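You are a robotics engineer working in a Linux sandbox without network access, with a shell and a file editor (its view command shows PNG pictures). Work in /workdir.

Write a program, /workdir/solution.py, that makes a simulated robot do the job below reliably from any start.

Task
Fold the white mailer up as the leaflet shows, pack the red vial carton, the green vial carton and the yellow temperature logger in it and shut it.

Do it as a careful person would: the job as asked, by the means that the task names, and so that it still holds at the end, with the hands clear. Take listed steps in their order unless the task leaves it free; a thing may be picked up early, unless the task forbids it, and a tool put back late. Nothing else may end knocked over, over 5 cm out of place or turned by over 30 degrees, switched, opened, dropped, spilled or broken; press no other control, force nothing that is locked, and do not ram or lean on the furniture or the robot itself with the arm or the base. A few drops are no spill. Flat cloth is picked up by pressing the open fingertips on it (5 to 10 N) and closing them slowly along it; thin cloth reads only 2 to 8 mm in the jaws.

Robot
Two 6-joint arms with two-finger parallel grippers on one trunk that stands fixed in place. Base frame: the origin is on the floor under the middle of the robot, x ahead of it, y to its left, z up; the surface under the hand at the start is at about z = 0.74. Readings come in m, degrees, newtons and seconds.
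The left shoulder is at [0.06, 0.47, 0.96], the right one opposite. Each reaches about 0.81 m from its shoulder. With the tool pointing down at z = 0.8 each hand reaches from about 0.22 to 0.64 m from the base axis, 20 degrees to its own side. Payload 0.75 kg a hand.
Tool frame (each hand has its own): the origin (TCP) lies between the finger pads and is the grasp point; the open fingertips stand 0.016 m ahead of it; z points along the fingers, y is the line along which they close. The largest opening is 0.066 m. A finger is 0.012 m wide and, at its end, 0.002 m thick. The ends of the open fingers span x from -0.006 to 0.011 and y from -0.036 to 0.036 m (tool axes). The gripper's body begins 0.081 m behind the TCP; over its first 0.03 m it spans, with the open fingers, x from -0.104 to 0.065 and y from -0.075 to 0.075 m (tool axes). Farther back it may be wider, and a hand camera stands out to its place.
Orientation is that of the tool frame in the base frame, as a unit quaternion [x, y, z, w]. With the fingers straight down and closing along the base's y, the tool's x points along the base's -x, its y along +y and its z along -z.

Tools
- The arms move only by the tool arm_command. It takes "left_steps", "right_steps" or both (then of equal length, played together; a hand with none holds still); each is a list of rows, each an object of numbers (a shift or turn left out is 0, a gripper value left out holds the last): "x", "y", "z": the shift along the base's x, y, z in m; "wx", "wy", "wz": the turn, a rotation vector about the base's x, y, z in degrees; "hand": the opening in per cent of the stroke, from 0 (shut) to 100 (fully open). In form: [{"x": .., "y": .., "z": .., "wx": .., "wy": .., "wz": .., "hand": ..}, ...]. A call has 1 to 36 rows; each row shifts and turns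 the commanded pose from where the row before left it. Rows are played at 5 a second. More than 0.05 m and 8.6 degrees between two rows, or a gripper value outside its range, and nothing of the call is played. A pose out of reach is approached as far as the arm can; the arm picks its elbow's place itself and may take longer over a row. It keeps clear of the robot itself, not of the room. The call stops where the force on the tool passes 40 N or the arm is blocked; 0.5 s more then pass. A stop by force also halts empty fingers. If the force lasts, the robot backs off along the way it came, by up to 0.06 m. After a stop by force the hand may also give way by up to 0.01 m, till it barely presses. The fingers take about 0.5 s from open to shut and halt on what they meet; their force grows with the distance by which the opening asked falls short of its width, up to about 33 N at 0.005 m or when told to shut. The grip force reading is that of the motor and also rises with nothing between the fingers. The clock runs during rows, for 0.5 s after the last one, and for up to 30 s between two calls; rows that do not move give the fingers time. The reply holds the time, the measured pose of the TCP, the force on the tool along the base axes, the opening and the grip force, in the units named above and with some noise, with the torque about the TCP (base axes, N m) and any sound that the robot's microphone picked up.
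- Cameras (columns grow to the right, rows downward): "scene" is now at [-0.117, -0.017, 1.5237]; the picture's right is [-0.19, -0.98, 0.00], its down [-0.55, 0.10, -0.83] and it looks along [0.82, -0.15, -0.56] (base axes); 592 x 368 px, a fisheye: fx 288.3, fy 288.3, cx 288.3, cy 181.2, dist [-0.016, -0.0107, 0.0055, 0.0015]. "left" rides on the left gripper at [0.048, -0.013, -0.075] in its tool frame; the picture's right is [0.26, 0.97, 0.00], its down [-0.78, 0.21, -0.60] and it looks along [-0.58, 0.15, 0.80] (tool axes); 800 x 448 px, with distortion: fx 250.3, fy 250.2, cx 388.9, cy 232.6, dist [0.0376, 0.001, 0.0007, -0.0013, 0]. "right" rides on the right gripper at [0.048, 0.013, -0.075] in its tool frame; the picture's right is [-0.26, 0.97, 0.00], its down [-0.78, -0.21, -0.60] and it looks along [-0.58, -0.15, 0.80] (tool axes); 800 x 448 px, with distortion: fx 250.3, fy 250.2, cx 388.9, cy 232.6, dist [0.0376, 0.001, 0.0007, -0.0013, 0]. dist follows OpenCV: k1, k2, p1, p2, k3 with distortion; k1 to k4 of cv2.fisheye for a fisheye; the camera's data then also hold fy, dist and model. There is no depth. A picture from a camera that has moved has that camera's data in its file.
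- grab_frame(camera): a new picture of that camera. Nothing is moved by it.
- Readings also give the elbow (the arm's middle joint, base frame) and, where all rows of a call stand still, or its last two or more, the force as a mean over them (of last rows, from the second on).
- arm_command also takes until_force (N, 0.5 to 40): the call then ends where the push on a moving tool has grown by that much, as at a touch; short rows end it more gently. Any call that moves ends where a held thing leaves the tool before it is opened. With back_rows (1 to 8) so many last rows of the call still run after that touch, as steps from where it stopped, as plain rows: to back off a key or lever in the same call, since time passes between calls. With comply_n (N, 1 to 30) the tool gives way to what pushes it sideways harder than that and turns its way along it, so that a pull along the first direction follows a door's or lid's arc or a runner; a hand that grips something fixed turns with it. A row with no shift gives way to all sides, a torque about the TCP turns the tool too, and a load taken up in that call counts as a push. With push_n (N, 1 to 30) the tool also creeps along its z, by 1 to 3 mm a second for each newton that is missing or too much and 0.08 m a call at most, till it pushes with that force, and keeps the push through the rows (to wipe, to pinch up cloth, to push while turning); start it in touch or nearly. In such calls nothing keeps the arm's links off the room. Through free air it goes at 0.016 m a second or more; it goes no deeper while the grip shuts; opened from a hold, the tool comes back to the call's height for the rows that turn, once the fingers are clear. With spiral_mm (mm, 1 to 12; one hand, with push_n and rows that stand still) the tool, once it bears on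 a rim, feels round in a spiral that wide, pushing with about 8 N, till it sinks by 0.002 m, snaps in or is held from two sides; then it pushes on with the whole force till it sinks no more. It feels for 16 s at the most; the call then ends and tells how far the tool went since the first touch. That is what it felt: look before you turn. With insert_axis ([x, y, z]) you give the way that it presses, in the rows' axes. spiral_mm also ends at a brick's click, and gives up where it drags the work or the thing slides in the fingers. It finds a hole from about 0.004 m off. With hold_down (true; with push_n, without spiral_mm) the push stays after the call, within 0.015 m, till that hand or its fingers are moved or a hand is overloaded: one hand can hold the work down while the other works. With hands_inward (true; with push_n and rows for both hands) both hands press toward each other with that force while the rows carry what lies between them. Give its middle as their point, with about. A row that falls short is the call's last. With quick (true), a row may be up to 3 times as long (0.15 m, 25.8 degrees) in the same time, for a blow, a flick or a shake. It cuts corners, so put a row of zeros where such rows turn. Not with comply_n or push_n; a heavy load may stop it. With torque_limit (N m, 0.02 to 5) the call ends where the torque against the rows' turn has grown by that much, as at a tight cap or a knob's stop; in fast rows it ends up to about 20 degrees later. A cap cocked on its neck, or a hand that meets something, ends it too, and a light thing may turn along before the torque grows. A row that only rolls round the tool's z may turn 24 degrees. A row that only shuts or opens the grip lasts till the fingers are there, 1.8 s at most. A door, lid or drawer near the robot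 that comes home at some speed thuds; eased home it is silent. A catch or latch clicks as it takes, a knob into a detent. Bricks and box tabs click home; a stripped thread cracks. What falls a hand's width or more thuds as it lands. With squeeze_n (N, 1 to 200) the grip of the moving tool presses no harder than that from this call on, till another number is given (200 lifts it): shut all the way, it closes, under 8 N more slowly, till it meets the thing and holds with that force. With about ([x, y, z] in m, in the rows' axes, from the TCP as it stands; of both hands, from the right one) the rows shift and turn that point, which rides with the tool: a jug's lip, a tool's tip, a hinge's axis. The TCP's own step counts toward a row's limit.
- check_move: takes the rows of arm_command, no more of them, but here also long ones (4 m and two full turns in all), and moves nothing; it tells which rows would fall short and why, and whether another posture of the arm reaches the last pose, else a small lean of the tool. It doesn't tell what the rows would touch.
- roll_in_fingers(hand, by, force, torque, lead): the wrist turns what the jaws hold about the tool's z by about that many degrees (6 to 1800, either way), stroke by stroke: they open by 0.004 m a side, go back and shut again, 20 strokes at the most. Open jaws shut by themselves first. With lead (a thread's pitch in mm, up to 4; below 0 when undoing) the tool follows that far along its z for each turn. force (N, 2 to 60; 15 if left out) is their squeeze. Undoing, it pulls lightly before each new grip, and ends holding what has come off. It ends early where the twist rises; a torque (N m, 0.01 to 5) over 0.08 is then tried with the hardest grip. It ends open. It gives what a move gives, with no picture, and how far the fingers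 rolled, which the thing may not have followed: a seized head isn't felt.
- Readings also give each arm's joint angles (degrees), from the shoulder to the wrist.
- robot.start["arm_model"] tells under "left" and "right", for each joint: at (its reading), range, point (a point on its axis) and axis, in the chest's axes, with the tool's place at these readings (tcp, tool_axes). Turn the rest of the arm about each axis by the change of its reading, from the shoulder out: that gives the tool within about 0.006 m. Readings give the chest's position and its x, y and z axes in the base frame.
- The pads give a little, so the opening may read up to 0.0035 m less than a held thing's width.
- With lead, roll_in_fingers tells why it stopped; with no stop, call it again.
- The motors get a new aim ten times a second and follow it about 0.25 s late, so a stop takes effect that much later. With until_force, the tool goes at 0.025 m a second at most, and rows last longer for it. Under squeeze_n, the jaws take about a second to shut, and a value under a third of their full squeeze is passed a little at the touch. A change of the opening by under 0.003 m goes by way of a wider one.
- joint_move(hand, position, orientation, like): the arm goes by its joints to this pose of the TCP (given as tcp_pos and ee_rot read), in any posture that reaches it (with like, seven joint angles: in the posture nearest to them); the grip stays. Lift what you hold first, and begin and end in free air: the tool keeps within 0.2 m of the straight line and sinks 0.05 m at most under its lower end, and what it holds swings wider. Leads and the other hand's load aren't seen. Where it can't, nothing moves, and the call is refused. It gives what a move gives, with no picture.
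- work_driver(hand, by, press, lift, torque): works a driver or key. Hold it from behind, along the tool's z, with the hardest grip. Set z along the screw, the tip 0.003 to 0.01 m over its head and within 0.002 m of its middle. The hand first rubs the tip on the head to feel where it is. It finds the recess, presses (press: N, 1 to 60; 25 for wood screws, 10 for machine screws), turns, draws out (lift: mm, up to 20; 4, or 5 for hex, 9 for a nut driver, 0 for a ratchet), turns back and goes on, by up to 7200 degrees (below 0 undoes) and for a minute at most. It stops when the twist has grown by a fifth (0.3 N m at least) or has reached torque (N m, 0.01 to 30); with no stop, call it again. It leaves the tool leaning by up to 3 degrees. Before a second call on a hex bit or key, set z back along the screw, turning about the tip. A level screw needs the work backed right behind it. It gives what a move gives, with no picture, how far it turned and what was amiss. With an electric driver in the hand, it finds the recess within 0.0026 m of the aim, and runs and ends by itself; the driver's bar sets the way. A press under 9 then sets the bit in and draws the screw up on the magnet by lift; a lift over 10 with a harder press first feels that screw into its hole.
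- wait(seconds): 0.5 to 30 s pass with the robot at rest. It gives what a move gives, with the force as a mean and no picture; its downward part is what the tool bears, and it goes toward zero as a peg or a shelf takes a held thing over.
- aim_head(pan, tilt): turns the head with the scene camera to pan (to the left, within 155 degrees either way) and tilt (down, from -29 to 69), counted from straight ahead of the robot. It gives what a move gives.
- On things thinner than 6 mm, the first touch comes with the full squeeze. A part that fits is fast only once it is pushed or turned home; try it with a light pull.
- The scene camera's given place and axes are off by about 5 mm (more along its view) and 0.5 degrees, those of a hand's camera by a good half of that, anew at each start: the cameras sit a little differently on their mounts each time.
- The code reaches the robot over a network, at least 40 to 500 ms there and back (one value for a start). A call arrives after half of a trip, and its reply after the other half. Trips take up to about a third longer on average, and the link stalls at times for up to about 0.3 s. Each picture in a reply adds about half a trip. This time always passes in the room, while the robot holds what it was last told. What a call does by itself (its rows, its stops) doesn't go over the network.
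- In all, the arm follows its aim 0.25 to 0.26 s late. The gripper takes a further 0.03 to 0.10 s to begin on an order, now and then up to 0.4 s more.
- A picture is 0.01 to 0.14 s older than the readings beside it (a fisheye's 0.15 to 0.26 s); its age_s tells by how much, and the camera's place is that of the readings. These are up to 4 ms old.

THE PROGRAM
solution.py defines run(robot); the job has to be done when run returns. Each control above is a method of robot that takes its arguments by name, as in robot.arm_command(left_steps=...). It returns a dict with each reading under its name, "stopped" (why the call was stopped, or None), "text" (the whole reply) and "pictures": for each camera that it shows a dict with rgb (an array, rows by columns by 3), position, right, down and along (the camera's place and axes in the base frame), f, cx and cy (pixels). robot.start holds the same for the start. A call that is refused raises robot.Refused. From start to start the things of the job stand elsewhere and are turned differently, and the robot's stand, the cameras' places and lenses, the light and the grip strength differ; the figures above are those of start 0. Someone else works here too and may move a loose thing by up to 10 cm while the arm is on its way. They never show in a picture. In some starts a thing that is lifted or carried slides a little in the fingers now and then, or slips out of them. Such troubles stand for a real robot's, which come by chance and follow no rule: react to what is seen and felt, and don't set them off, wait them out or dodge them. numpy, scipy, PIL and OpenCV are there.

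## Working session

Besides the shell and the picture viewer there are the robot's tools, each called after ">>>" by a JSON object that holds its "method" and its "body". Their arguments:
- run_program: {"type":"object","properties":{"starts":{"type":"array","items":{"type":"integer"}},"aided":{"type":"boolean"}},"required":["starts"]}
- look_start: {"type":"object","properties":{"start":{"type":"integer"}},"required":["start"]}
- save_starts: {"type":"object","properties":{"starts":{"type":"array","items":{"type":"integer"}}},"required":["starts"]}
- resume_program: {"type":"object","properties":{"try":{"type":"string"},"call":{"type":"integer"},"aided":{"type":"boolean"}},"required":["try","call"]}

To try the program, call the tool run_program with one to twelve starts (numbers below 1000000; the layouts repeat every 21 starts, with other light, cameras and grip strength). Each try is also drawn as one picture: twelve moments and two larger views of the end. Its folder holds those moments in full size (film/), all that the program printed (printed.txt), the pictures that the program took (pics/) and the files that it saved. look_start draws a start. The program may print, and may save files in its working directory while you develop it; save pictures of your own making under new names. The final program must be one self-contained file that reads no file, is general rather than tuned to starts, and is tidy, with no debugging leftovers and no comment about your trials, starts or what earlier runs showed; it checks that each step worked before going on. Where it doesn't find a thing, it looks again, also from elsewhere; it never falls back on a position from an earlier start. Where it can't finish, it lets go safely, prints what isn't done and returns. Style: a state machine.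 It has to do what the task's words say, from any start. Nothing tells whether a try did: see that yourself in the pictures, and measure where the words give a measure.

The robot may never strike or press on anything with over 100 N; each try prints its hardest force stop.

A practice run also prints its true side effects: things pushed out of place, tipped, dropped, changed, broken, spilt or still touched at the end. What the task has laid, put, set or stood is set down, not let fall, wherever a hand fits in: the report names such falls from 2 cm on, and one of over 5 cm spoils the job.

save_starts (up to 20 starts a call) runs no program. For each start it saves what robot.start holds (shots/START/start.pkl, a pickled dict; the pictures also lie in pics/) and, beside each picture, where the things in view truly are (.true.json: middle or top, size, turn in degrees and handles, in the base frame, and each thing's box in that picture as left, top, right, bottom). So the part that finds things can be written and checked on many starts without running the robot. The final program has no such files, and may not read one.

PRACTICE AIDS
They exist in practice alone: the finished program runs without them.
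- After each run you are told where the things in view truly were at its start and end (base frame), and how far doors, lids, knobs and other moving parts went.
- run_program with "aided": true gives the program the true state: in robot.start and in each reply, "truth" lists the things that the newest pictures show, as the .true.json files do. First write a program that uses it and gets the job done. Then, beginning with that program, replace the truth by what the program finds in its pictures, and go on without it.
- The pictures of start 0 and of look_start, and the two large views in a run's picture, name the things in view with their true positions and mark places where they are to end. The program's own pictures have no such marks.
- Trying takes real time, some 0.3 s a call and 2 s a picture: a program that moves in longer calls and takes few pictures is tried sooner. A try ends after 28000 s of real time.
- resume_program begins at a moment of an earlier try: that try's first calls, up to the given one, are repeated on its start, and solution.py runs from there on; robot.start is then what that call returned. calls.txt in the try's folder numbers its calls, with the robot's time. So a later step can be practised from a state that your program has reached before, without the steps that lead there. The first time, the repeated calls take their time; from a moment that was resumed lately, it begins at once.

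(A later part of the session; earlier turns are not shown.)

```bash
cd /workdir && cat dev/moves.py
```

```text
# ---------------------------------------------------------------- holding and sliding the mailer
# Lengths that pass through mm(), and those in the tables of keys, are millimetres in the mailer's frame.

def lower(rig, hand, p, along, closing, width, z):
    """Brings both fingertips down over a point of the card, to a height. Returns their pose for any height."""
    at = lambda z: rig.box @ pose(mm(*p, z), along, closing, UP)
    rig.travel(hand, [at(40) @ shift(0, 0, -0.05), at(40), at(5)], width)
    rig.move({hand: [at(40), at(z)]}, speed=0.08, settle=1)
    return at


def bear_down(rig, hand, tip, force, speed):
    """Presses on the card, with the reading (which includes the joints' friction) well under the robot's limit."""
    rig.move({hand: tip}, speed=speed, push={hand: -force * UP})
    excess = np.linalg.norm(hand.force) - 24
    if excess > 1:
        rig.follow(hand, [(tip, (min(excess, force) - force) * UP)])


def hold(rig, hand, p, along, closing=None, width=0.03, force=10):
    """Holds the card down at a point with both fingertips."""
    at = lower(rig, hand, p, along, cross(along, UP) if closing is None else closing, width, 5.5)
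    bear_down(rig, hand, at(5), force, 0.001)


def let_go(rig, hand, away):
    """Stops pressing and draws the hand off."""
    rig.move({hand: hand.aimed})
    lifted = shift(0, 0, 0.008) @ hand.aimed
    rig.move({hand: [lifted, frame(rig.box[:3, :3] @ away) @ lifted]}, speed=0.1)


def stand_inside(rig, hand, v, width):
    """Holds the floor down, with the backs of the fingers as stops for the front and back walls."""
    at = lower(rig, hand, (0, hand.sign * v), (0, -hand.sign * 0.25, -1), (1, 0, 0), 0.04, 20)
    if width > 0.043:
        rig.grip({hand: width})      # while off the floor, which the fingertips would drag along
    rig.move({hand: at(10)}, speed=0.025)
    bear_down(rig, hand, at(5), 13, 0.007)


def leave_inside(rig, hand):
    rig.move({hand: shift(0, 0, 0.002) @ hand.aimed})
    if hand.opening > 0.033:
        rig.grip({hand: 0.03})
    let_go(rig, hand, mm(0, hand.sign * 25, 110))


def on_ridge(rig, box, s, z):
    """Both fingers laid across the top of a side wall; in front of the lid's wing, if that has come down."""
    u = -22 if rig.angles['lid'] < 10 else -38
    return box @ pose(mm(u, s * 76, z + 65), (0, -s * 0.92, -0.39), (1, 0, 0), -UP)


def sliding_hold(rig, hand):
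    """Where a hand presses to slide the mailer: its pose for a pose of the mailer and a height, and its opening."""
    if hand.side in rig.locked:
        return lambda box, z: on_ridge(rig, box, hand.sign, z), 0.025
    spot = mm(-25, hand.sign * 146)
    spot[0] += np.clip(0.27 - apply(rig.box, np.r_[spot, 0])[0], 0, 0.04)      # the gripper keeps off the robot's base
    if rig.angles['back'] < 30:
        spot = apply(inv(rig.box), (max(rig.box[0, 3], 0.27), rig.box[1, 3] + 0.085 * hand.sign, TABLE))[:2]
    return lambda box, z: pose(apply(box, np.r_[spot, z / 1000]), (-0.1, -0.7 * hand.sign, -1), (0, 1, 0)), 0


def slide(rig, goal, holds, drive):
    """Presses both hands, which hover over their holds, on the card and slides the mailer to a goal."""
    start, push = rig.box, {}
    rig.move({h: at(start, 5) for h, at in holds.items()}, speed=0.07, settle=1)
    rig.move({h: at(start, 4) for h, at in holds.items()}, speed=0.003, push={h: -7 * UP for h in holds})
    for hand, at in holds.items():
        way = unit((at(goal, 0) - at(start, 0))[:3, 3] + 1e-6)
        digging = max(0, way @ hand.tip[:3, 2])      # a finger that is pushed the way it points presses harder
        push[hand] = drive * way - max(1, 7 - 6 * digging - max(0, hand.force[2] - 19) / 2) * UP
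    rig.move({h: at(goal, 4) for h, at in holds.items()}, speed=0.04, push=push)
    rig.box = goal
    rig.move({h: shift(0, 0, 0.003) @ h.tip for h in holds})
    rig.move({h: at(goal, 50) for h, at in holds.items()}, speed=0.1)


# ---------------------------------------------------------------- lifting a flat flap

class Rub:
    """One pad rubbing up the edge of a flat flap, which friction takes along."""

    def __init__(self, rig, hand, u, v, length):
        self.rig, self.hand, self.length = rig, hand, length
        self.hinge, self.out = mm(u, hand.sign * v, 0.6), np.array([0, hand.sign, 0.0])

    def ray(self, degrees):
        return np.cos(np.radians(degrees)) * self.out + np.sin(np.radians(degrees)) * UP

    def at(self, degrees, beyond):
        p = self.hinge + (self.length + beyond) / 1000 * self.ray(degrees)
        return self.rig.box @ pose(p, -0.15 * self.out - UP, UP - self.out, (-1, 0, 0), STROKE)

    def load(self, degrees, lift):
        return self.rig.box[:3, :3] @ (lift * min(1, degrees / 10) * self.ray(degrees + 90) - 7 * self.ray(degrees))

    def come(self):
        self.rig.travel(self.hand, [shift(0, 0, 0.09) @ self.at(0, 20), self.at(0, 0), self.at(50, 0)], STROKE)

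    def stroke(self, steps):
        rig, hand = self.rig, self.hand
        rig.move({hand: shift(0, 0, 0.012) @ self.at(0, 8)})
        rig.move({hand: self.at(0, 6)}, speed=0.04, settle=2)
        rig.follow(hand, steps)
        rig.move({hand: self.at(25, 15)}, speed=0.07)


def rub_ear(rig, wall, hand):
    """Lifts an ear of the front or back wall off the table, far enough for a finger to get under it."""
    rub, down = Rub(rig, hand, FACING[wall] * 84, 90, 49), -1.5 * UP
    at, load = rub.at, lambda degrees: rub.load(degrees, 1.5)
    rub.come()
    for _ in range(2):
        rub.stroke([(at(0, 2), down), (at(0, -2), down), (at(0, -2), load(0) / 2 + down), (at(0, -2), load(0)),
                    (at(22, -3.5), load(22)), (at(45, -5), load(45)), (at(55, -10), load(45) / 2), (at(55, -10), 0 * UP)])
    rig.move({hand: shift(0, 0, 0.09) @ at(0, 20)})


def rub_side(rig, hand):
    """Lifts a side flap off the table, turning it about its innermost crease."""
    rub, down = Rub(rig, hand, 0, 93.2, 131), -2 * UP
    at, load = rub.at, lambda degrees: rub.load(degrees, 2)
    rub.come()
    rub.stroke([(at(0, 4), down), (at(0, -1), down), (at(0, -1), load(0) / 2 + down), (at(0, -1), load(0) + down / 2)]
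               + [(at(45 * t, -1 - 2 * t), load(45 * t) * (1 - t * t / 2)) for t in (0.2, 0.45, 0.72, 1)]
               + [(at(45, -3), 0 * UP)])


# ---------------------------------------------------------------- the front and back walls

def hold_wall(rig, wall, hand):
    hold(rig, hand, (FACING[wall] * 82, hand.sign * 35), (-0.2, -hand.sign * 0.3, -1))


def ear_grip(box, wall, s, degrees):
    """Fingertips on an ear, next to its crease, with the wall at an angle."""
    panel, along = folded(wall, {wall: degrees}), unit((0, -s * 0.72, -0.69))
    normal = unit(cross(panel[:3, 0], along))
    p = apply(panel, mm(FACING[wall] * 103, s * 90, 1.5)) + 0.009 * cross(panel[:3, 0], normal)
    return box @ aim(p, along, normal)


def pinch(rig, hand, what):
    """Shuts the jaws on card."""
    rig.grip({hand: 0})
    if not 0.001 < hand.width < 0.006:
        raise Trouble(f'the {hand.side} hand did not get hold of the {what}')


def pinch_ear(rig, wall, hand):
    """Shuts the jaws on a wall's ear; while the wall lies flat, one finger first slips under the raised ear."""
    s, f = hand.sign, FACING[wall]

    def under(v, z, width, u=88):
        p = mm(f * u, s * v, z) + width / 2 * unit((0, -s * 0.69, 0.72))
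        return rig.box @ frame(p, ear_grip(np.eye(4), wall, s, 0)[:3, :3])

    arc = [ear_grip(rig.box, wall, s, a) for a in np.linspace(rig.angles[wall], 160, 17)]
    if rig.angles[wall] < 30:
        entry = [under(190, 80, STROKE), under(158, 12, STROKE), under(150, 5, STROKE)]
        rig.travel(hand, entry + arc + [arc[15] @ shift(0, 0, -0.1)], STROKE)
        rig.move({hand: entry[1:]}, speed=0.08, settle=1)
        rig.move({hand: [under(130, 5, STROKE), under(120, 12, STROKE)]}, speed=0.04)
        rig.move({hand: under(104, 4, 0.028, 103)}, speed=0.02, opening={hand: 0.028})
        rig.move({hand: arc[0]}, speed=0.008, opening={hand: 0.006})
    else:
        rig.travel(hand, [arc[0] @ shift(0, 0, -0.08)] + arc + [arc[15] @ shift(0, 0, -0.1)], 0.055)
        rig.move({hand: arc[0]}, speed=0.05, settle=1)
    pinch(rig, hand, wall + ' ear')


def lay_wall_over(rig, wall, hand, helper):
    """Turns a wall over toward the floor by its pinched ear, while the helper holds a side flap."""
    hold(rig, helper, (FACING[wall] * -10, helper.sign * 150), (-0.3, hand.sign * 0.55, -0.78))
    rig.follow(hand, [(ear_grip(rig.box, wall, hand.sign, a), -UP * np.interp(a, (60, 120, 170), (0, 4, 12)))
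                      for a in range(6, 151, 6) if a > rig.angles[wall]])
    rig.angles.update({wall: 147, f'{hand.side} {wall} ear': -38, f'{helper.side} {wall} ear': -27})
    let_go(rig, helper, mm(0, helper.sign * 20, 90))


def press_wall(rig, wall, hand, holder):
    """Takes over a wall that the holder has laid over, presses it toward the floor and lets it rise."""
    s, f = hand.sign, FACING[wall]

    def on(degrees, off=0):
        p = apply(folded(wall, {wall: degrees}), mm(f * 108, s * 15, -off))
        return rig.box @ pose(p, (-0.3 * (wall == 'back'), -s * 0.15, -1), (0, 1, 0), (-f, 0, 0))

    away = frame(rig.box[:3, :3] @ mm(f * 45, 0, 20)) @ on(100)
    rig.travel(hand, [shift(0, 0, 0.06) @ on(142), on(142), on(165), on(100), away], 0.02)
    rig.move({hand: on(142, 5)}, speed=0.06)
    rig.follow(hand, [(on(144), -4 * UP), (on(148), -10 * UP)])
    rig.move({holder: holder.tip})
    rig.grip({holder: 0.02})
    rig.move({holder: holder.aimed @ shift(0, 0, -0.1)})
    for a, force in ((153, 14), (157, 17), (160, 19)):
        if np.linalg.norm(hand.force) < 29:
            rig.follow(hand, [(on(a), -force * UP)] * 2)
    rig.follow(hand, [(on(a), -max(0, a - 135) / 3 * UP) for a in range(155, 99, -8)])
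    rig.move({hand: away}, speed=0.06)
    if wall == 'back':
        rig.move({hand: frame(rig.box[:3, :3] @ mm(10, s * 170, 30)) @ away})
    rig.angles.update({wall: 95, f'left {wall} ear': -38, f'right {wall} ear': -38})


def bend_lid_back(rig, hand):
    """Bends the upright lid back, out of the way, by one of its wings."""
    def grip(lid):
        panel, along = folded('lid', {'back': 94, 'lid': lid}), unit((0, -hand.sign * 0.9, -0.43))
        normal = unit(cross(panel[:3, 0], along))
        p = apply(panel, mm(170, hand.sign * 82, 1.5)) + 0.008 * cross(panel[:3, 0], normal)
        return rig.box @ aim(p, along, normal)

    arc, back = [grip(lid) for lid in np.linspace(rig.angles['lid'], -100, 21)], shift(0, 0, -0.085)
    rig.travel(hand, [arc[0] @ back] + arc + [grip(-50) @ back], 0.04)
    rig.move({hand: arc[0]}, speed=0.06, settle=1)
    pinch(rig, hand, 'wing')
    rig.move({hand: arc[1:]}, speed=0.05)
    rig.move({hand: [grip(lid) for lid in range(-95, -49, 5)]}, speed=0.06)
    rig.grip({hand: 0.04})
    rig.move({hand: grip(-50) @ back})
    rig.angles.update({'back': 89, 'lid': -45, hand.side + ' wing': 8})


# ---------------------------------------------------------------- ears and wings
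# One finger stays outside the parent panel while the other goes round the crease and lays the flap flat on it.

def wrap_key(panel, s, u, along, v, inner, outer, force=0):
    """A key for jaws that reach along a panel from its side, their pads so far inside and outside of it."""
    f = np.sign(u)
    tip = panel @ pose(mm(u, s * v, 1.5 + (inner + outer) / 2), (-f * along, -s, 0), UP, camera=(-f, 0, 0))
    return tip, (inner - outer) / 1000, -s * force * panel[:3, 1]


# distance from the crease of the wall, then v, inner pad, outer pad and push
EAR = [(110, 190, -52, -52), (50, 160, -52, -52), (28, 112, -52, -52), (28, 124, -20, -20), (28, 126, 12, -12),
       (28, 111, 34, -12), (28, 88, 40, -10, 3), (28, 74, 38, -8, 6), (28, 67, 29, -6, 6), (28, 68, 14, -5, 2),
       (28, 70, 0, 0), (28, 70, 0, 0), (28, 73, 26, 0), (25, 80, 40, 2), (25, 82, 43, 4), (25, 100, 40, 0),
       (90, 160, 37, -10)]
# v, inner pad, outer pad and push
WING = [(180, -30, -30), (150, -20, -20), (122, -14, -14), (119, 24, -14), (111, 35, -16), (98, 43, -16),
        (80, 44, -16, 3), (66, 40, -14, 6), (57, 30, -10, 6), (56, 14, -6, 2), (58, 0, 0), (58, 0, 0), (62, 26, 0),
        (72, 44, -2), (78, 50, -2), (100, 50, -4), (160, 45, -12)]


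def wrap(rig, hand, keys):
    rig.travel(hand, [key[0] for key in keys], 0)
    rig.stroke(hand, keys[1:3], speed=0.08)
    rig.stroke(hand, keys[3:12])
    rig.stroke(hand, keys[12:], speed=0.07)


def fold_ear(rig, wall, hand):
    panel = rig.box @ folded(wall, {wall: np.clip(rig.angles[wall], 87, 93)})
    wrap(rig, hand, [wrap_key(panel, hand.sign, FACING[wall] * (54 + h), 0.49, *key) for h, *key in EAR])
    rig.angles.update({wall: 90, f'{hand.side} {wall} ear': 91})


def fold_wing(rig, hand):
    lid = rig.box @ folded('lid', {'back': 90, 'lid': rig.angles['lid']})
    wrap(rig, hand, [wrap_key(lid, hand.sign, 176, 0.32, *key) for key in WING])
    rig.angles[hand.side + ' wing'] = 91


def lead_tuck(rig, hand, u, far, rest):
    """Pinches the tuck flap from its side at u, and takes the lid and the flap to far angles and back to rest."""
    def grip(lid, tuck):
        panel = folded('tuck', {'back': 90, 'lid': lid, 'tuck': tuck})
        return rig.box @ panel @ pose(mm(u, hand.sign * 58, 1.5), (-0.3, -hand.sign, 0), UP, (-1, 0, 0))

    out = [grip(*angles) for angles in np.linspace((rig.angles['lid'], rig.angles['tuck']), far, 14)]
    home, back = [grip(*angles) for angles in np.linspace(far, rest, 8)[1:]], shift(0, 0, -0.05)
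    rig.travel(hand, [out[0] @ back] + out + home + [home[-1] @ back], 0.03)
    rig.move({hand: out[0]}, speed=0.06, settle=1)
    pinch(rig, hand, 'tuck flap')
    rig.move({hand: out[1:]}, speed=0.05)
    rig.move({hand: home}, speed=0.06)
    rig.grip({hand: 0.03})
    rig.move({hand: home[-1] @ back})
    rig.angles['lid'], rig.angles['tuck'] = rest


# ---------------------------------------------------------------- the side walls

def side_key(box, s, v, z, lean, width):
    """A key with the outer fingertip at (v, z), the hand leaning outward."""
    c, n = np.cos(np.radians(lean)), np.sin(np.radians(lean))
    return box @ pose(mm(0, s * v, z), (0, -s * n, -c), (0, -s * c, n), span=width / 1000), width / 1000, 0 * UP


def roll_key(box, s, angle, r, lean):
    """A key with the outer fingertip at the side wall and the inner one on the rolled part, r from its crease."""
    half, a, b = np.radians([angle / 2, angle, lean])
    v = 93.2 - 6.8 * np.sin(half) - r * np.sin(a) + 2.5 * np.cos(a)
    z = 64.6 + 6.8 * np.cos(half) + r * np.cos(a) + 2.5 * np.sin(a)
    width = (95.5 - v) / np.cos(b)
    return side_key(box, s, 95.5, z - width * np.sin(b), lean, width)


LIFT = [(262, 70, 56, 66), (240, 12, 59, 66), (180, 12, 59, 66), (176, 22, 59, 66), (162, 42, 57, 66), (140, 60, 54, 66),
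        (116, 70, 50, 66), (150, 58, 52, 66), (215, 62, 52, 66), (240, 70, 52, 0)]
SWEEP = [(230, 24, 50, 0), (180, 28, 50, 0), (158, 55, 50, 0), (128, 75, 45, 0), (97, 82, 42, 0)]
ROLL = [(30, 12, 42), (60, 17, 42), (90, 23, 38), (120, 32, 27), (145, 40, 14)]
SQUEEZE = [(98, 26, -4, 34), (98, 14, -4, 38), (98, 14, -4, 29), (97.5, 17, -4, 14), (92, 18, -4, 0)]
RESWEEP = [(210, 40, 68, 66), (140, 26, 68, 66), (116, 39, 64, 66), (98, 46, 55, 66)]


def locked_angles(side):
    return {side + ' outer': 90, side + ' top': 80, side + ' inner': 100, side + ' front ear': 90, side + ' back ear': 90}


def side_keys(rig, hand):
    lift, sweep, squeeze = ([side_key(rig.box, hand.sign, *key) for key in keys] for keys in (LIFT, SWEEP, SQUEEZE))
    return lift, sweep, [roll_key(rig.box, hand.sign, *key) for key in ROLL], squeeze


def lift_side(rig, hand):
    """Slips a finger under a side flap that stands off the table and creases the outer wall."""
    lift, sweep, roll, squeeze = side_keys(rig, hand)
    rig.travel(hand, [key[0] for key in lift + sweep + roll + squeeze], STROKE)
    rig.move({hand: lift[1][0]}, settle=1)
    rig.stroke(hand, lift[2:7], speed=0.05)
    rig.stroke(hand, lift[7:], speed=0.08)
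    rig.angles[hand.side + ' outer'] = 32


def roll_side(rig, hand):
    """Stands the outer wall up, rolls the inner wall over the ears and draws its tabs into the floor."""
    lift, sweep, roll, squeeze = side_keys(rig, hand)
    sweep = lift[-1:] + sweep
    if rig.angles[hand.side + ' top'] > 25:      # a flap that was rolled before yields at its ridge, so is pushed below it
        sweep, roll = [side_key(rig.box, hand.sign, *key) for key in RESWEEP], roll[2:]
    rig.travel(hand, [key[0] for key in sweep + roll + squeeze], sweep[0][1])
    rig.stroke(hand, sweep[1:], speed=0.06)
    rig.angles.update({f'{hand.side} {name}': a for name, a in (('outer', 50), ('top', 56), ('inner', 40))})
    for _ in range(2):
        rig.heard = ''
        rig.stroke(hand, roll[:-1])
        rig.stroke(hand, roll[-1:] + squeeze[:2])
        rig.stroke(hand, squeeze[2:])
        rig.grip({hand: 0})
        rig.grip({hand: 0}, squeeze_n=12)
        for z, force in ((15, 5), (13, 8), (12, 10)):
            rig.follow(hand, [(side_key(rig.box, hand.sign, 92, z, -4, 0)[0], -force * UP)] * 2)
            if 'click' in rig.heard:
                break
        rig.move({hand: shift(0, 0, 0.004) @ hand.tip})
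        rig.grip({hand: 0.024}, squeeze_n=200)
        if 'click' in rig.heard:
            break
        roll = roll[-3:]
        rig.stroke(hand, squeeze[:1] + roll[::-1], speed=0.06)
    rig.move({hand: side_key(rig.box, hand.sign, 102, 100, 0, 24)[0]})
    rig.angles.update(locked_angles(hand.side))


# ---------------------------------------------------------------- shutting the lid

def hold_ridge(rig, hand):
    """Presses on the top of a side wall, where the fingers also stop the lid's wing."""
    at = lambda z: on_ridge(rig, rig.box, hand.sign, z)
    rig.travel(hand, [at(30) @ shift(0, 0, -0.05), at(30), at(5)], 0.025)
    rig.move({hand: [at(20), at(6)]}, speed=0.08, settle=2)
    rig.move({hand: at(4)}, speed=0.004, push={hand: -8 * UP})


def leave_ridge(rig, hand):
    rig.move({hand: hand.aimed})
    rig.move({hand: shift(0, 0, 0.003) @ hand.aimed})
    rig.move({hand: frame(rig.box[:3, :3] @ mm(-5, hand.sign * 60, 20)) @ hand.aimed})


def back_up(rig, hand):
    """Lays the back of a finger against the back wall, as a stop."""
    for slant in (0.45, 0.38, 0.3):
        along = (-slant, -hand.sign * 0.75, -0.48)
        at = lambda u, z: rig.box @ pose(mm(u, hand.sign * 24, z), along, cross(along, UP), -UP)
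        if hand.can_follow([at(85, 80), at(68, 42), at(58, 42)]):
            break
    rig.travel(hand, [at(85, 80), at(68, 42), at(58, 42)], 0)
    rig.move({hand: at(68, 42)}, speed=0.08, settle=2)
    rig.move({hand: at(60, 42)}, speed=0.02)


def lid_key(box, s, lid, tuck, d, a, off, lean):
    """A key with the front fingertip on the tuck flap and the rear one off the lid's top, d and a from their crease."""
    along = unit((lean, -s * 0.825, -0.565))
    panels = [folded(name, {'back': 90, 'lid': lid, 'tuck': tuck}) for name in ('tuck', 'lid')]
    tips = contacts = np.array([apply(panels[0], mm(221.5 + d, -s * 10, 0)), apply(panels[1], mm(221.5 - a, 0, -off))])
    across = np.zeros(3)
    for _ in range(4):
        tips = contacts - [0.0053 * abs(across @ panel[:3, 2]) * panel[:3, 2] for panel in panels]
        tips[1, 1] -= (tips[1] - tips[0]) @ along / along[1]
        across = cross(unit(tips[1] - tips[0]), along)
    width = np.linalg.norm(tips[1] - tips[0])
    return box @ pose(tips[0], along, tips[1] - tips[0], (0, s, 0), span=width), width, 0 * UP


RAISE = [(-45, 52, 27, -26, 25, -0.05), (-40, 72, 26, -18, 27, -0.05), (-25, 77, 25, -8, 24, -0.05),
         (-10, 79, 25, 8, 18, -0.05), (5, 80, 25, 20, 10, -0.05), (18, 80, 26, 26, 5, -0.05)]
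CATCH = [(24, 82, 31, 28, 5, -0.05), (24, 92, 35, 30, 6, 0), (22, 105, 35, 30, 4, 0), (18, 116, 34, 30, 0, 0)]
ENTER = [(30, 117, 34, 30, 0, 0.05), (42, 118, 34, 31, 0, 0.15), (54, 119, 33, 32, 0, 0.25), (66, 119, 32, 33, 0, 0.3)]
SEAT = [(69, 102, 22, 33, 0, 0.3), (76, 60, 20, 33, 0, 0.2), (84, 30, 24, 30, 0, 0.15), (92, 15, 28, 28, 0, 0.1)]


def lid_keys(rig, hand, table):
    return [lid_key(rig.box, hand.sign, *key) for key in table]


def catch_tuck(rig, hand):
    """Presses on the tuck flap till the lid is up against the helper, then folds the flap in between the fingers."""
    lid, tuck = rig.angles['lid'], rig.angles['tuck']
    keys = lid_keys(rig, hand, [(lid, tuck, *RAISE[0][2:])] + [key for key in RAISE[1:] if key[0] > lid] + CATCH)
    tips = [key[0] for key in keys + lid_keys(rig, hand, ENTER + SEAT)]
    rig.travel(hand, [shift(0.02, 0, 0.04) @ tips[0]] + tips + off_lid(tips[-1]), keys[0][1])
    rig.move({hand: shift(0.012, 0, 0.004) @ tips[0]}, settle=1)
    rig.stroke(hand, keys[:-len(CATCH)])
    rig.stroke(hand, keys[-len(CATCH):])
    rig.angles.update(lid=26, tuck=108)


def off_lid(tip):
    """The way on which the fingers leave the lid: out to the side, in case it springs up again."""
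    return [shift(0, 0, 0.02) @ tip, shift(0, 0, 0.02) @ tip @ shift(0, 0, -0.14)]


def seat_lid(rig, hand):
    """Swings the caught tuck flap in behind the front wall and presses the lid down."""
    rig.stroke(hand, lid_keys(rig, hand, [key for key in ENTER[:-1] if key[0] > rig.angles['lid'] - 5] + ENTER[-1:]))
    rig.stroke(hand, lid_keys(rig, hand, SEAT))
    short = (hand.tip - hand.aimed)[2, 3]
    rig.move({hand: off_lid(shift(0, 0, max(0, short)) @ hand.aimed)})
    rig.angles.update({'lid': 91, 'tuck': 89} if short < 0.012 else {'lid': 65, 'tuck': 105})


def press_lid(rig, hand):
    """Presses home a lid whose tuck flap is behind the front wall."""
    def on(lid, off=0):
        p = apply(folded('lid', {'back': 90, 'lid': lid}), mm(205, 0, -off))
        return rig.box @ pose(p, (0, -hand.sign * 0.825, -0.565), (1, 0, 0), (0, hand.sign, 0))

    angles = np.linspace(rig.angles['lid'], 92, 10)
    rig.travel(hand, [on(angles[0], 45), on(angles[0]), on(92)] + off_lid(on(92)), 0)
    rig.move({hand: on(angles[0], 8)}, speed=0.06, settle=1)
    rig.follow(hand, [(on(lid), -3 * UP) for lid in angles])
    if (hand.tip - hand.aimed)[2, 3] > 0.01:
        raise Trouble('the lid does not go down')
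    rig.move({hand: off_lid(hand.aimed)})
    rig.angles.update(lid=91, tuck=89)


# ---------------------------------------------------------------- the things to pack

def grip_on(place, item, end, roll, pitch):
    """Fingertips across a thing that lies at a place, the camera toward one of its ends."""
    return (place @ turn(UP, end) @ shift(0, 0, max(item.size[2] / 2, item.size[2] - 0.013)) @ turn((1, 0, 0), roll)
            @ pose((0, 0, 0), (pitch, 0, -1), (0, 1, 0), camera=(1, 0, 0)))


def off_thing(tip):
    """The way on which the fingers leave a thing that they have set down."""
    return [shift(0, 0, 0.025) @ tip, shift(0, 0, 0.045) @ tip, shift(0, 0, 0.055) @ tip @ shift(0, 0, -0.03)]


def route_of(rig, hand, item, start, way):
    """The fingertips' route that takes a thing from a place along a way, leaning as needed to keep clear; or None."""
    packing = in_mailer(rig, way[-1][:3, 3])        # there the camera has to be on the lid's side, and the hand lean off it
    others = cKDTree(np.vstack([other.points() for other in rig.items
                                if other is not item and other.pose is not None and not other.packed] + [UP * 9]))
    for roll, pitch in ((0, 0.25), (0, 0), (0, 0.5), (12, 0.25), (22, 0.25), (30, 0.25), (0, 0.9), (20, 0.6), (35, 0.6)):
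        options = []
        for end, other, side, swing in product((0, 180), (0,) if packing else (0, 180), {roll, -roll}, (0, 180)):
            grasp, places = grip_on(start, item, end, side, pitch), [grip_on(place, item, other, 0, pitch) for place in way]
            lifted = shift(0, 0, (way[0] - start)[2, 3]) @ grasp
            if swing and gap(lifted, places[0])[1] < 120:      # a wide turn may go either way round
                continue
            middle = blend(lifted, places[0], 0.5)
            route = [grasp @ shift(0, 0, -0.07), grasp, lifted, turn(UP, swing, middle[:3, 3]) @ middle, *places]
            balls = [gripper_balls(tip @ inv(TIP), item.size[1] + 0.02) for tip in route]
            near = min((others.query(centres)[0] - radii).min() for centres, radii in balls)
            if min(room_for(*ball) for ball in balls) > 0.004 and (pitch == 0.25 or not packing):
                try:
                    q = hand.posture_for(route + off_thing(route[-1]))
                except Trouble:
                    continue
                cost = gap(grasp, route[-1])[1] + swing / 4 + 10 * np.abs(q - hand.q).sum() - 2e4 * min(near, 0.005)
                options.append((cost, len(options), route))
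        if options:
            return min(options)[2]
    return None


def descend(rig, hand, goal, up):
    """Lowers a hand to a pose, the last bit in steps. Where it touches, it backs off and tells how far short it is."""
    rig.move({hand: frame(0.022 * up) @ goal}, speed=0.07, settle=2)
    for height in (0.01, 0.005, 0):
        rig.move({hand: frame(height * up) @ goal}, speed=0.04)
        short = (hand.tip - goal)[:3, 3] @ up
        if short > height + 0.0025 and hand.force[2] > 12:
            rig.move({hand: frame((short + 0.002) * up) @ goal})
            return short
    return 0


def pick_up(rig, hand, item, way):
    """Grips a thing, after a last look at it from just above. Returns the route on which to carry it."""
    opening, sure = item.size[1] + (0.012 if in_mailer(rig, item.pose[:3, 3]) else 0.02), False
    for _ in range(5):
        route = route_of(rig, hand, item, item.pose, way)
        if route is None:
            raise Trouble(f'the {hand.side} hand cannot reach the {item.name}')
        distance, angle = gap(hand.tip, route[0])
        if sure and distance < 0.03 and angle < 30 and hand.trace(route, hand.q) is not None:
            break
        rig.travel(hand, route, opening)
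        sure = sight_item(rig, item, hand)
    else:
        raise Trouble(f'the {item.name} is not seen clearly')
    _, grasp, *route = route
    if descend(rig, hand, grasp, -grasp[:3, 2]) and hand.tip[2, 3] > TABLE + 0.018:      # lower, it is the table
        raise Trouble(f'the fingers do not get round the {item.name}')
    rig.grip({hand: 0}, squeeze_n=15)
    rig.load = hand, item, grasp, max(tip[2, 3] for tip in route)
    check_load(rig)
    return route


def check_load(rig):
    hand, item = rig.load[:2]
    if not -0.005 < hand.width - item.size[1] < 0.004:
        raise Trouble(f'the {item.name} is not held properly')


def set_free(rig):
    """Opens the jaws just enough to leave the thing that they hold, and lifts them off it."""
    hand, rig.load = rig.load[0], None
    rig.grip({hand: min(STROKE, hand.width + 0.007)}, squeeze_n=200)
    clear, *away = off_thing(hand.aimed)
    rig.move({hand: clear}, speed=0.05)
    rig.move({hand: away})


def carry(rig, hand, item, way):
    """Takes a thing along a way and sets it down at its end."""
    *over, end = pick_up(rig, hand, item, way)
    rig.move({hand: over})
    check_load(rig)
    short = descend(rig, hand, end, UP)
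    check_load(rig)
    if short > 0.012:
        raise Trouble(f'the {item.name} meets something on its way down')
    set_free(rig)
    item.pose = way[-1]


def put_back(rig):
    """Takes the thing that a hand holds back to where it was gripped."""
    hand, _, grasp, top = rig.load
    if gap(hand.tip, grasp)[0] > 0.02:
        rig.move({hand: [shift(0, 0, top - tip[2, 3]) @ tip for tip in (hand.tip, grasp)]}, speed=0.08)
        descend(rig, hand, grasp, UP)
    set_free(rig)


def make_room(rig, hand, v):
    """Goes down at v between the cartons with shut jaws, and opens them to push the cartons apart."""
    at = lambda v, z: rig.box @ pose(mm(5, v, z), (0.25, 0, -1), (0, 1, 0), camera=(1, 0, 0))
    rig.travel(hand, [at(v, 90), at(v, 10)] + off_thing(at(0, 10)), 0)
    rig.move({hand: at(v, 55)}, settle=1)
    if descend(rig, hand, at(v, 16), UP) > 0.012:
        raise Trouble('the fingers do not get between the cartons')
    rig.stroke(hand, [(at(1, 20), 0.044, 0 * UP)], speed=0.02)
    rig.grip({hand: 0.025})
    rig.move({hand: off_thing(hand.aimed)})
```

```bash
cd /workdir && cat dev/rig.py
```

```text
# ---------------------------------------------------------------- the arms

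TIP = shift(0.0034, 0, 0.016)        # the middle of the fingertips, in the tool frame
STROKE = 0.066
PARKED = np.radians([15, 0, 95])      # the first three joints of an arm that is out of the way
# How far a joint's command has to lead it, going down and going up in angle.
LEAD = np.radians([[-0.2, -1.85, -0.65, -0.2, -0.35, -0.3], [0.2, 0.0, 0.05, 0.3, 0.3, 0.3]])
STIFFNESS = np.array([130.0, 170, 230, 15, 45, 12])      # of the joints, N m/rad
# Errors of one arm: joint offsets, the camera's turn on its mount, the shift of the hand, sag of two joints.
ERROR_SIGMA = np.r_[np.radians([1, 1.5, 1.5, 2, 2, 2]), np.radians([0.3] * 3), [0.0015] * 3, np.radians([1.5] * 2)]


FINGER_BALLS = np.array([(3, 1, 11, 6), (2, 5, -5, 11), (1, 9, -22, 16), (-1, 13, -45, 22), (-2, 14, -66, 26)]) / 1000
PALM_BALLS = np.array([(-8, y, -94, 30) for y in (-56, -28, 0, 28, 56)] + [(48, 0, -90, 36), (-80, 0, -120, 42)]
                      + [(0, 0, z, 42) for z in (-130, -170, -210)]) / 1000
DECK = np.array([(-0.3, -0.6, 0.78), (0.165, 0.6, 0.92)])      # the robot's own base, as a box
# Boxes that the arms keep out of: the base, the bench on the left and the wall on the right.
SOLIDS = np.array([DECK, [(0.26, 0.435, 0.5), (1, 1, 0.905)], [(-1, -1, 0), (1, -0.61, 2)]])


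def room_for(centres, radii):
    """How far balls stay from the solids."""
    return (np.linalg.norm(centres[:, None] - np.clip(centres[:, None], *SOLIDS.transpose(1, 0, 2)), axis=2).min(1) - radii).min()


def gripper_balls(tcp, width):
    finger = FINGER_BALLS + (0, width / 2, 0, 0)
    balls = np.vstack([finger, finger * (1, -1, 1, 1), PALM_BALLS])
    return apply(tcp, balls[:, :3]), balls[:, 3]


def aim(p, along, closing):
    """Fingertip pose: at p, the fingers pointing along a direction and closing along (about) another."""
    z = unit(along)
    y = unit(np.asarray(closing, float) - z * np.dot(closing, z))
    return frame(p, np.array([cross(y, z), y, z]).T)


def pose(p, along, closing, camera=(-1, 0, 0.3), span=0.0):
    """Fingertip pose with the camera on the side nearest to a direction.

    With span (the jaws' opening), p is the end of one pad and the other lies that far along closing."""
    T = aim(p, along, closing) @ shift(0, span / 2, 0)
    return T if T[:3, 0] @ camera > 0 else T @ turn(UP, 180)


def percent(width):
    return float(np.clip(100 * width / STROKE, 0, 100))


class Hand:
    """One arm: its readings, its command, and how its true pose differs from the read one."""

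    def __init__(self, side, start):
        self.side = side
        self.sign = 1 if side == 'left' else -1
        self.chain = Chain(start['arm_model'][side], frame(start['chest position'], np.array(start['chest axes']).T))
        self.error = np.zeros(len(ERROR_SIGMA))
        self.read(start)
        self.mount = inv(self.tcp) @ View(start['pictures'][side]).reported
        self.mount_read = self.mount
        self.opening = self.width
        self.bumps = []       # joint readings at which the arm has met something on a way
        self.stopped()

    def read(self, reply):
        self.tcp = frame(reply[self.side + '_tcp_pos'], Rotation.from_quat(reply[self.side + '_ee_rot']).as_matrix())
        self.q = self.chain.ik(self.tcp, np.radians(np.array(reply[self.side + '_joint angles'])[JOINTS]))[0]
        self.width = reply[self.side + '_gripper_width']
        self.force = np.array(reply[self.side + '_wrist_force'])

    def offsets(self, q, error):
        _, points, axes = self.chain.links(q)
        lever = lambda j, k: cross(points[k] - points[j], (0, 0, -1)) @ axes[j]
        sag = [0, error[12] * (lever(1, 2) + 2 * lever(1, 5) - 1.2), error[13] * (3 * lever(2, 5) - 0.8), 0, 0, 0]
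        return error[:6] + sag

    def true_tcp(self, q, error=None):
        error = self.error if error is None else error
        return self.chain.fk(q + self.offsets(q, error)) @ frame(error[9:12])

    def camera(self, q, error=None):
        error = self.error if error is None else error
        turned = rotm(error[6:9])
        tip = TIP[:3, 3]
        return self.true_tcp(q, error) @ frame(tip - turned @ tip, turned) @ self.mount

    @property
    def tip(self):
        """True pose of the fingertips."""
        return self.true_tcp(self.q) @ TIP

    @property
    def aimed(self):
        """Where the fingertips were last told to be."""
        return self.true_tcp(self.goal) @ TIP

    def balls(self, q):
        """Centres and radii of balls that fill the gripper and the forearm."""
        T, joints, _ = self.chain.links(q + self.error[:6])
        centres, radii = gripper_balls(T, self.width)
        return np.vstack([centres, np.linspace(joints[2], joints[4], 8)]), np.r_[radii, [0.04] * 8]

    def joints_for(self, tip, q):
        """Joint readings at which the fingertips truly have this pose, and by how much that falls short."""
        q, miss = self.chain.ik(tip @ inv(TIP) @ frame(-self.error[9:12]), q + self.error[:6])
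        return q - self.offsets(q - self.error[:6], self.error), miss

    def trace(self, route, q):
        """Joint readings along a route from a first guess, or None where it cannot be followed."""
        out = [self.joints_for(route[0], q)[0]]
        for a, b in zip(route[:1] + route, route):
            d, angle = gap(a, b)
            for t in np.linspace(0, 1, int(max(d / 0.025, angle / 8)) + 2)[1:]:
                q, miss = self.joints_for(blend(a, b, t), out[-1])
                if miss > 0.002:
                    return None
                out.append(q)
        return np.array(out)

    def postures(self, tip):
        """The joint readings, one set for each way the wrist can lie, that give a fingertip pose."""
        for wrist in ((0, 70, 90), (0, -50, -90), (100, 50, 0), (-100, 50, 0), (0, 70, -90), (0, -50, 90)):
            q, miss = self.joints_for(tip, np.radians(np.r_[30, 30, 100, wrist]))
            if miss < 0.002:
                other = q * (1, 1, 1, 1, -1, 1) - np.pi * np.sign(q) * (0, 0, 0, 1, 0, 1)
                return [q, self.joints_for(tip, other)[0]]
        return []

    def can_follow(self, route):
        return any(self.trace(route, q) is not None for q in self.postures(route[0]))

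    def posture_for(self, route):
        """The joint readings at the start of a route from which it is followed best."""
        best, least = None, np.inf
        for q in self.postures(route[0]):
            path = self.trace(route, q)
            if path is not None:
                room = np.minimum(path - self.chain.limits[:, 0], self.chain.limits[:, 1] - path).min()
                room = min(room, np.abs(path[:, 4]).min() - 0.1)      # a straight wrist cannot steer
                cost = 10 * max(0, 0.3 - room) + 0.3 * np.abs(path[0] - self.q).sum() + 0.2 * np.abs(path[:, 3]).max()
                if cost < least:
                    best, least = path[0], cost
        if best is None:
            raise Trouble(f'the {self.side} hand cannot reach its work')
        return best

    def row_to(self, goal, lead):
        """The row (tool pose and opening) that commands these joint readings, with this lead over the friction."""
        T, J = self.chain.jacobian(goal)
        load = J.T @ np.r_[self.push, cross(T[:3, :3] @ TIP[:3, 3], self.push)]
        self.goal, self.lead = goal, lead
        return {'pose': self.chain.fk(goal + lead + load / STIFFNESS)}

    def row_along(self, goal):
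        return self.row_to(goal, np.clip(self.lead + 10 * (goal - self.goal), *LEAD))

    def stopped(self):
        self.command, self.goal, self.lead, self.push = self.tcp, self.q, np.zeros(6), np.zeros(3)


def split_long_rows(rows):
    """Cuts rows (hand -> list) that are longer than the robot takes into equal parts; gives each its pose."""
    out, last = {hand: [] for hand in rows}, {hand: hand.command for hand in rows}
    for both in zip(*rows.values()):
        goals = {hand: row.get('pose', last[hand]) for hand, row in zip(rows, both)}
        parts = 1 + int(max((gap(last[hand], goals[hand]) / np.array([0.049, 8.5])).max() for hand in rows))
        for hand, row in zip(rows, both):
            out[hand] += [dict(row, pose=blend(last[hand], goals[hand], (i + 1) / parts)) for i in range(parts)]
        last = goals
    return out


def as_steps(start, rows):
    """Rows in the robot's own form: each a shift and a turn from the one before."""
    steps = []
    for before, row in zip([start] + [row['pose'] for row in rows], rows):
        change = np.r_[(row['pose'] - before)[:3, 3], np.degrees(rotv(row['pose'] @ inv(before)))]
        steps.append(dict(zip(('x', 'y', 'z', 'wx', 'wy', 'wz'), change.tolist())))
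        if 'hand' in row:
            steps[-1]['hand'] = row['hand']
    return steps


class Rig:
    """Both arms and the cameras, and what is known of the things on the table."""

    def __init__(self, robot):
        self.robot = robot
        self.reply = robot.start
        self.hands = {side: Hand(side, robot.start) for side in SIDES}
        self.left, self.right = self.hands['left'], self.hands['right']
        self.heard = ''
        self.random = np.random.default_rng(0)
        self.head = np.eye(4)         # from the scene camera's reported pose to its true one
        self.box = None               # the mailer's pose
        self.angles = dict.fromkeys(CREASES, 0.0)
        self.board = None             # x of the foot of the leaflet
        self.items = [Item('red vial carton', (64, 32, 32), -40, 0, 15, 0.36),
                      Item('green vial carton', (64, 32, 32), 40, 135, 30, 0.25),
                      Item('yellow temperature logger', (60, 36, 18), 0, 54, 20, 0.55)]
        self.locked = []              # the sides whose tabs are in the floor
        self.holder = None            # the hand that stands inside the mailer
        self.load = None              # the hand that carries a thing, the thing, where it was gripped, how high it goes

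    def take(self, reply):
        self.reply = reply
        self.heard += ''.join(re.findall(r'heard: (.*)', reply['text']))
        for hand in self.hands.values():
            hand.read(reply)
        return reply

    def command(self, hand, T, q):
        """Goes to a tool pose by the joints; afterwards the commanded pose is known exactly."""
        self.take(self.robot.joint_move(hand=hand.side, position=T[:3, 3].tolist(),
                                        orientation=Rotation.from_matrix(T[:3, :3]).as_quat().tolist(),
                                        like=np.degrees(np.insert(q, 2, 0)).tolist()))
        hand.command = T

    def resume(self, hand, T):
        """Takes up a commanded pose again after a stop, which has left it at about the measured one."""
        try:
            self.command(hand, T, hand.q)
        except self.robot.Refused:
            hand.command = hand.tcp

    def jump(self, hand, q, halvings=3):
        """Goes straight by the joints to these readings, in halves where the tool would swing wide."""
        path = np.array([hand.chain.fk(p)[:3, 3] for p in np.linspace(hand.q, q, 9)])
        swing = np.linalg.norm(path - np.linspace(path[0], path[-1], 9), axis=1).max()
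        whole = not halvings or (swing < 0.12 and path[:, 2].min() > min(path[0, 2], path[-1, 2]) - 0.025)
        if whole:
            try:
                self.command(hand, hand.chain.fk(q), q)
            except self.robot.Refused as refusal:
                if not halvings:
                    raise Trouble(f'the {hand.side} arm cannot go there ({refusal})')
                whole = False
        if not whole:
            middles = [hand.q + t * (q - hand.q) for t in (0.5, 0.4, 0.6, 0.3, 0.7)]
            self.jump(hand, max(middles, key=lambda p: min(abs(p[4]), 0.25)), halvings - 1)
            return self.jump(hand, q, halvings - 1)
        if self.reply['stopped'] or np.abs(q - hand.q).max() > 0.5 or gap(hand.tcp, hand.command)[0] > 0.06:
            hand.stopped()
            hand.bumps = hand.bumps[-1:] + [hand.q]
            raise Trouble(f'the {hand.side} arm did not arrive')
        hand.goal, hand.lead, hand.push = hand.q, q - hand.q, np.zeros(3)

    def other(self, hand):
        return self.right if hand is self.left else self.left

    def obstacles(self):
        """Points on everything that stands on the table."""
        board = np.stack(np.meshgrid(self.board, np.arange(-0.33, 0.22, 0.03), np.arange(0, 0.3, 0.03)), -1).reshape(-1, 3)
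        return np.vstack([apply(self.box @ folded(name, self.angles), GRIDS[name]) for name in PANELS]
                         + [item.points() for item in self.items if item.pose is not None]
                         + [board + np.outer(board[:, 2], (0.2, 0, 0)) + TABLE * UP])

    def way_to(self, hand, goal, margin):
        """Joint readings to pass on a way to a goal that keeps a margin to everything; or None."""
        things, (others, sizes) = cKDTree(self.obstacles()), self.other(hand).balls(self.other(hand).q)

        def clearance(q):
            centres, radii = hand.balls(q)
            arm = (np.linalg.norm(centres[:, None] - others, axis=2) - sizes).min(1)
            return min((np.min([things.query(centres)[0], centres[:, 2] - TABLE, arm], 0) - radii).min(),
                       room_for(centres, radii) + 0.015, *(0.12 * np.abs(q - bump).max() for bump in hand.bumps))

        ends = {tuple(q): clearance(q) for q in (hand.q, goal)}

        def free(a, b):
            for q in np.linspace(a, b, int(np.abs(b - a).max() / 0.04) + 3)[1:]:
                near_end = min(room - 0.002 + 1.7 * margin * np.abs(q - end).max() for end, room in ends.items())
                if clearance(q) < min(margin, near_end):
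                    return False
            return True

        def near(q):
            moved = [shift(0, hand.sign * out, up) @ hand.chain.fk(q) @ shift(0, 0, -back)
                     for up, back, out in product((0, 0.08, 0.16, 0.24), (0, 0.1), (0, 0.1))]
            vias = [hand.chain.ik(T, q)[0] for T in moved[1:]] + [np.r_[PARKED, q[3:]]]
            vias += [np.clip(q + self.random.normal(0, 0.3, 6), *hand.chain.limits.T) for _ in range(15)]
            return [q] + [via for via in vias if free(q, via)]

        def length(way):
            return 0.3 * len(way) + np.abs(np.diff([hand.q, *way, goal], axis=0) * (2, 2, 2, 1, 1, 1)).max(1).sum()

        if free(hand.q, goal):
            return [goal]
        ways = [[a, *via, b] for a, b in product(near(hand.q), near(goal))
                for via in ([], [np.r_[PARKED, a[3:]], np.r_[PARKED, b[3:]]])]
        for way in sorted(ways, key=length):
            if all(free(a, b) for a, b in zip(way, way[1:])):
                return [b for a, b in zip([hand.q, *way], [*way, goal]) if np.abs(a - b).max() > 1e-3]
        return None

    def go(self, hand, goal):
        ways = (self.way_to(hand, goal, margin) for margin in (0.035, 0.025, 0.015, 0.008))
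        way = next(filter(None, ways), None)
        if way is None:
            raise Trouble(f'the {hand.side} hand finds no free way')
        for q in way:
            self.jump(hand, q)

    def watch(self, hand):
        """Takes a hand to where its camera overlooks the mailer from the side."""
        x, y = np.clip(self.box[:2, 3] + (0, hand.sign * 0.29), (0.33, -0.36), (0.4, 0.25))
        place = pose((x, hand.sign * max(abs(y), 0.22), 0.95), (0.05, -hand.sign * 0.88, -0.47), (1, 0, 0), UP)
        if gap(hand.tip, place)[0] > 0.03 or gap(hand.tip, place)[1] > 8:
            self.travel(hand, [place], STROKE)

    def travel(self, hand, route, opening=None):
        """Goes through free air to the start of a route, in the posture that suits all of it."""
        q = hand.posture_for(route)
        if opening is not None and opening < hand.width - 0.002:
            self.grip({hand: opening})
        self.go(hand, q)
        if opening is not None and opening > hand.width + 0.002:
            self.grip({hand: opening})

    def play(self, rows, **options):
        """Plays rows for one or both hands."""
        rows = split_long_rows(rows)
        while count := min(36, *map(len, rows.values())):
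            steps = {hand.side + '_steps': as_steps(hand.command, part[:count]) for hand, part in rows.items()}
            reply = self.take(self.robot.arm_command(**steps, **options))
            why = reply['stopped'] or ('out of reach' if 'out of reach' in reply['text'] else '')
            slipped = re.search(r'row (\d+).*held thing left', why)
            if why and (self.load or not slipped):
                for hand in self.hands.values():
                    if reply['stopped'] or f'{hand.side} hand out of reach' in reply['text']:
                        hand.stopped()
                raise Trouble(re.split('[;]| [(]the', why)[0])
            count = int(slipped[1]) if slipped else count
            for hand, part in rows.items():
                hand.command, rows[hand] = part[count - 1]['pose'], part[count:]
            if slipped:     # card that gives way in the jaws counts as a thing that has left them
                for hand in self.hands.values():
                    self.resume(hand, hand.command)

    def move(self, paths, speed=0.12, spin=30, opening=None, push=None, settle=0, **options):
        """Takes the fingertips along paths (hand -> pose or list of poses, of equal lengths)."""
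        paths = {hand: [hand.aimed] + (path if isinstance(path, list) else [path]) for hand, path in paths.items()}
        legs = len(next(iter(paths.values()))) - 1
        cost = [max(max(d / speed, a / spin) for d, a in (gap(path[i], path[i + 1]) for path in paths.values()))
                for i in range(legs)]
        clock = np.r_[0, np.cumsum(np.array(cost) + 1e-6)]
        count = int(np.ceil(clock[-1] * 5))
        goals = {hand: [] for hand in paths}
        for hand, path in paths.items():
            q = hand.goal
            for t in np.arange(1, count + 1) * clock[-1] / count:
                i = min(np.searchsorted(clock, t) - 1, legs - 1)
                q, miss = hand.joints_for(blend(path[i], path[i + 1], (t - clock[i]) / (clock[i + 1] - clock[i])), q)
                if miss > 0.003:
                    raise Trouble(f'the {hand.side} hand cannot reach {np.round(path[i + 1][:3, 3], 3)}')
                goals[hand].append(q)
        rows = {hand: [] for hand in paths}
        for hand in paths:
            before, after = hand.push, np.array((push or {}).get(hand, (0, 0, 0)), float)
            for i, q in enumerate(goals[hand]):
                hand.push = before + (after - before) * min(1, (i + 1) / min(count, 3))
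                rows[hand].append(hand.row_along(q))
        for hand, width in (opening or {}).items():
            told = before = hand.opening
            for i, row in enumerate(rows[hand]):
                now = before + (width - before) * (i + 1) / count
                if i + 1 == count or min(abs(now - told), abs(width - now)) > 0.0035:
                    row['hand'], told = percent(now), now
            hand.opening = width
        self.play(rows, **options)
        self.settle(list(paths), settle)

    def follow(self, hand, steps):
        """One row for each (fingertip pose, push)."""
        rows = []
        for tip, push in steps:
            hand.push = np.array(push, float)
            rows.append(hand.row_along(hand.joints_for(tip, hand.goal)[0]))
        self.play({hand: rows})

    def stroke(self, hand, keys, speed=0.04, spin=30):
        """Takes one hand through (fingertip pose, opening, push) keys, all three changing together."""
        rows, last, told = [], (hand.aimed, hand.opening, hand.push), hand.opening
        for key in keys:
            d, angle = gap(last[0], key[0])
            count = max(1, round(5 * max((d + abs(key[1] - last[1]) / 2) / speed, angle / spin)))
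            for t in np.arange(1, count + 1) / count:
                q, miss = hand.joints_for(blend(last[0], key[0], t), hand.goal)
                if miss > 0.003:
                    raise Trouble(f'the {hand.side} hand cannot reach {np.round(key[0][:3, 3], 3)}')
                hand.push = (1 - t) * np.array(last[2], float) + t * np.array(key[2], float)
                rows.append(hand.row_along(q))
                width = (1 - t) * last[1] + t * key[1]
                if abs(width - told) > 0.0032 or (width == 0 < told):
                    rows[-1]['hand'], told = percent(width), width
            last = key
        hand.opening = told
        self.play({hand: rows})

    def settle(self, hands, tries=2, within=0.001):
        """Corrects for what the friction has left between goal and reading."""
        for _ in range(tries):
            rows = {}
            for hand in hands:
                off = gap(hand.tip, hand.aimed)
                if off[0] > within or off[1] > 1.0:
                    e = hand.goal - hand.q
                    edge = np.where(e > 0, np.maximum(LEAD[1], hand.lead), np.minimum(LEAD[0], hand.lead))
                    near = np.abs(edge - hand.lead) < np.radians(0.25)
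                    lead = np.where(near, hand.lead + e, edge)
                    lead = np.where(np.abs(e) < np.radians(0.07), hand.lead, lead)
                    rows[hand] = [hand.row_to(hand.goal, np.clip(lead, LEAD[0] - 0.015, LEAD[1] + 0.015)), {}]
            if not rows:
                return
            self.play(rows)

    def grip(self, widths, **options):
        for hand, width in widths.items():
            hand.opening = width
        self.play({hand: [{'hand': percent(width)}, {}] for hand, width in widths.items()}, **options)

    def look(self, hand=None):
        """A picture from a hand (with the camera's true pose) or from the head."""
        name = hand.side if hand else 'scene'
        reply = self.robot.grab_frame(camera=name)
        view = View(reply['pictures'][name])
        view.hand = hand
        if hand:
            view.q = hand.chain.ik(view.reported @ inv(hand.mount_read), hand.q)[0]
            view.pose = hand.camera(view.q)
            view.opening = hand.width
        else:
            view.pose = self.head @ view.reported
        return view
```

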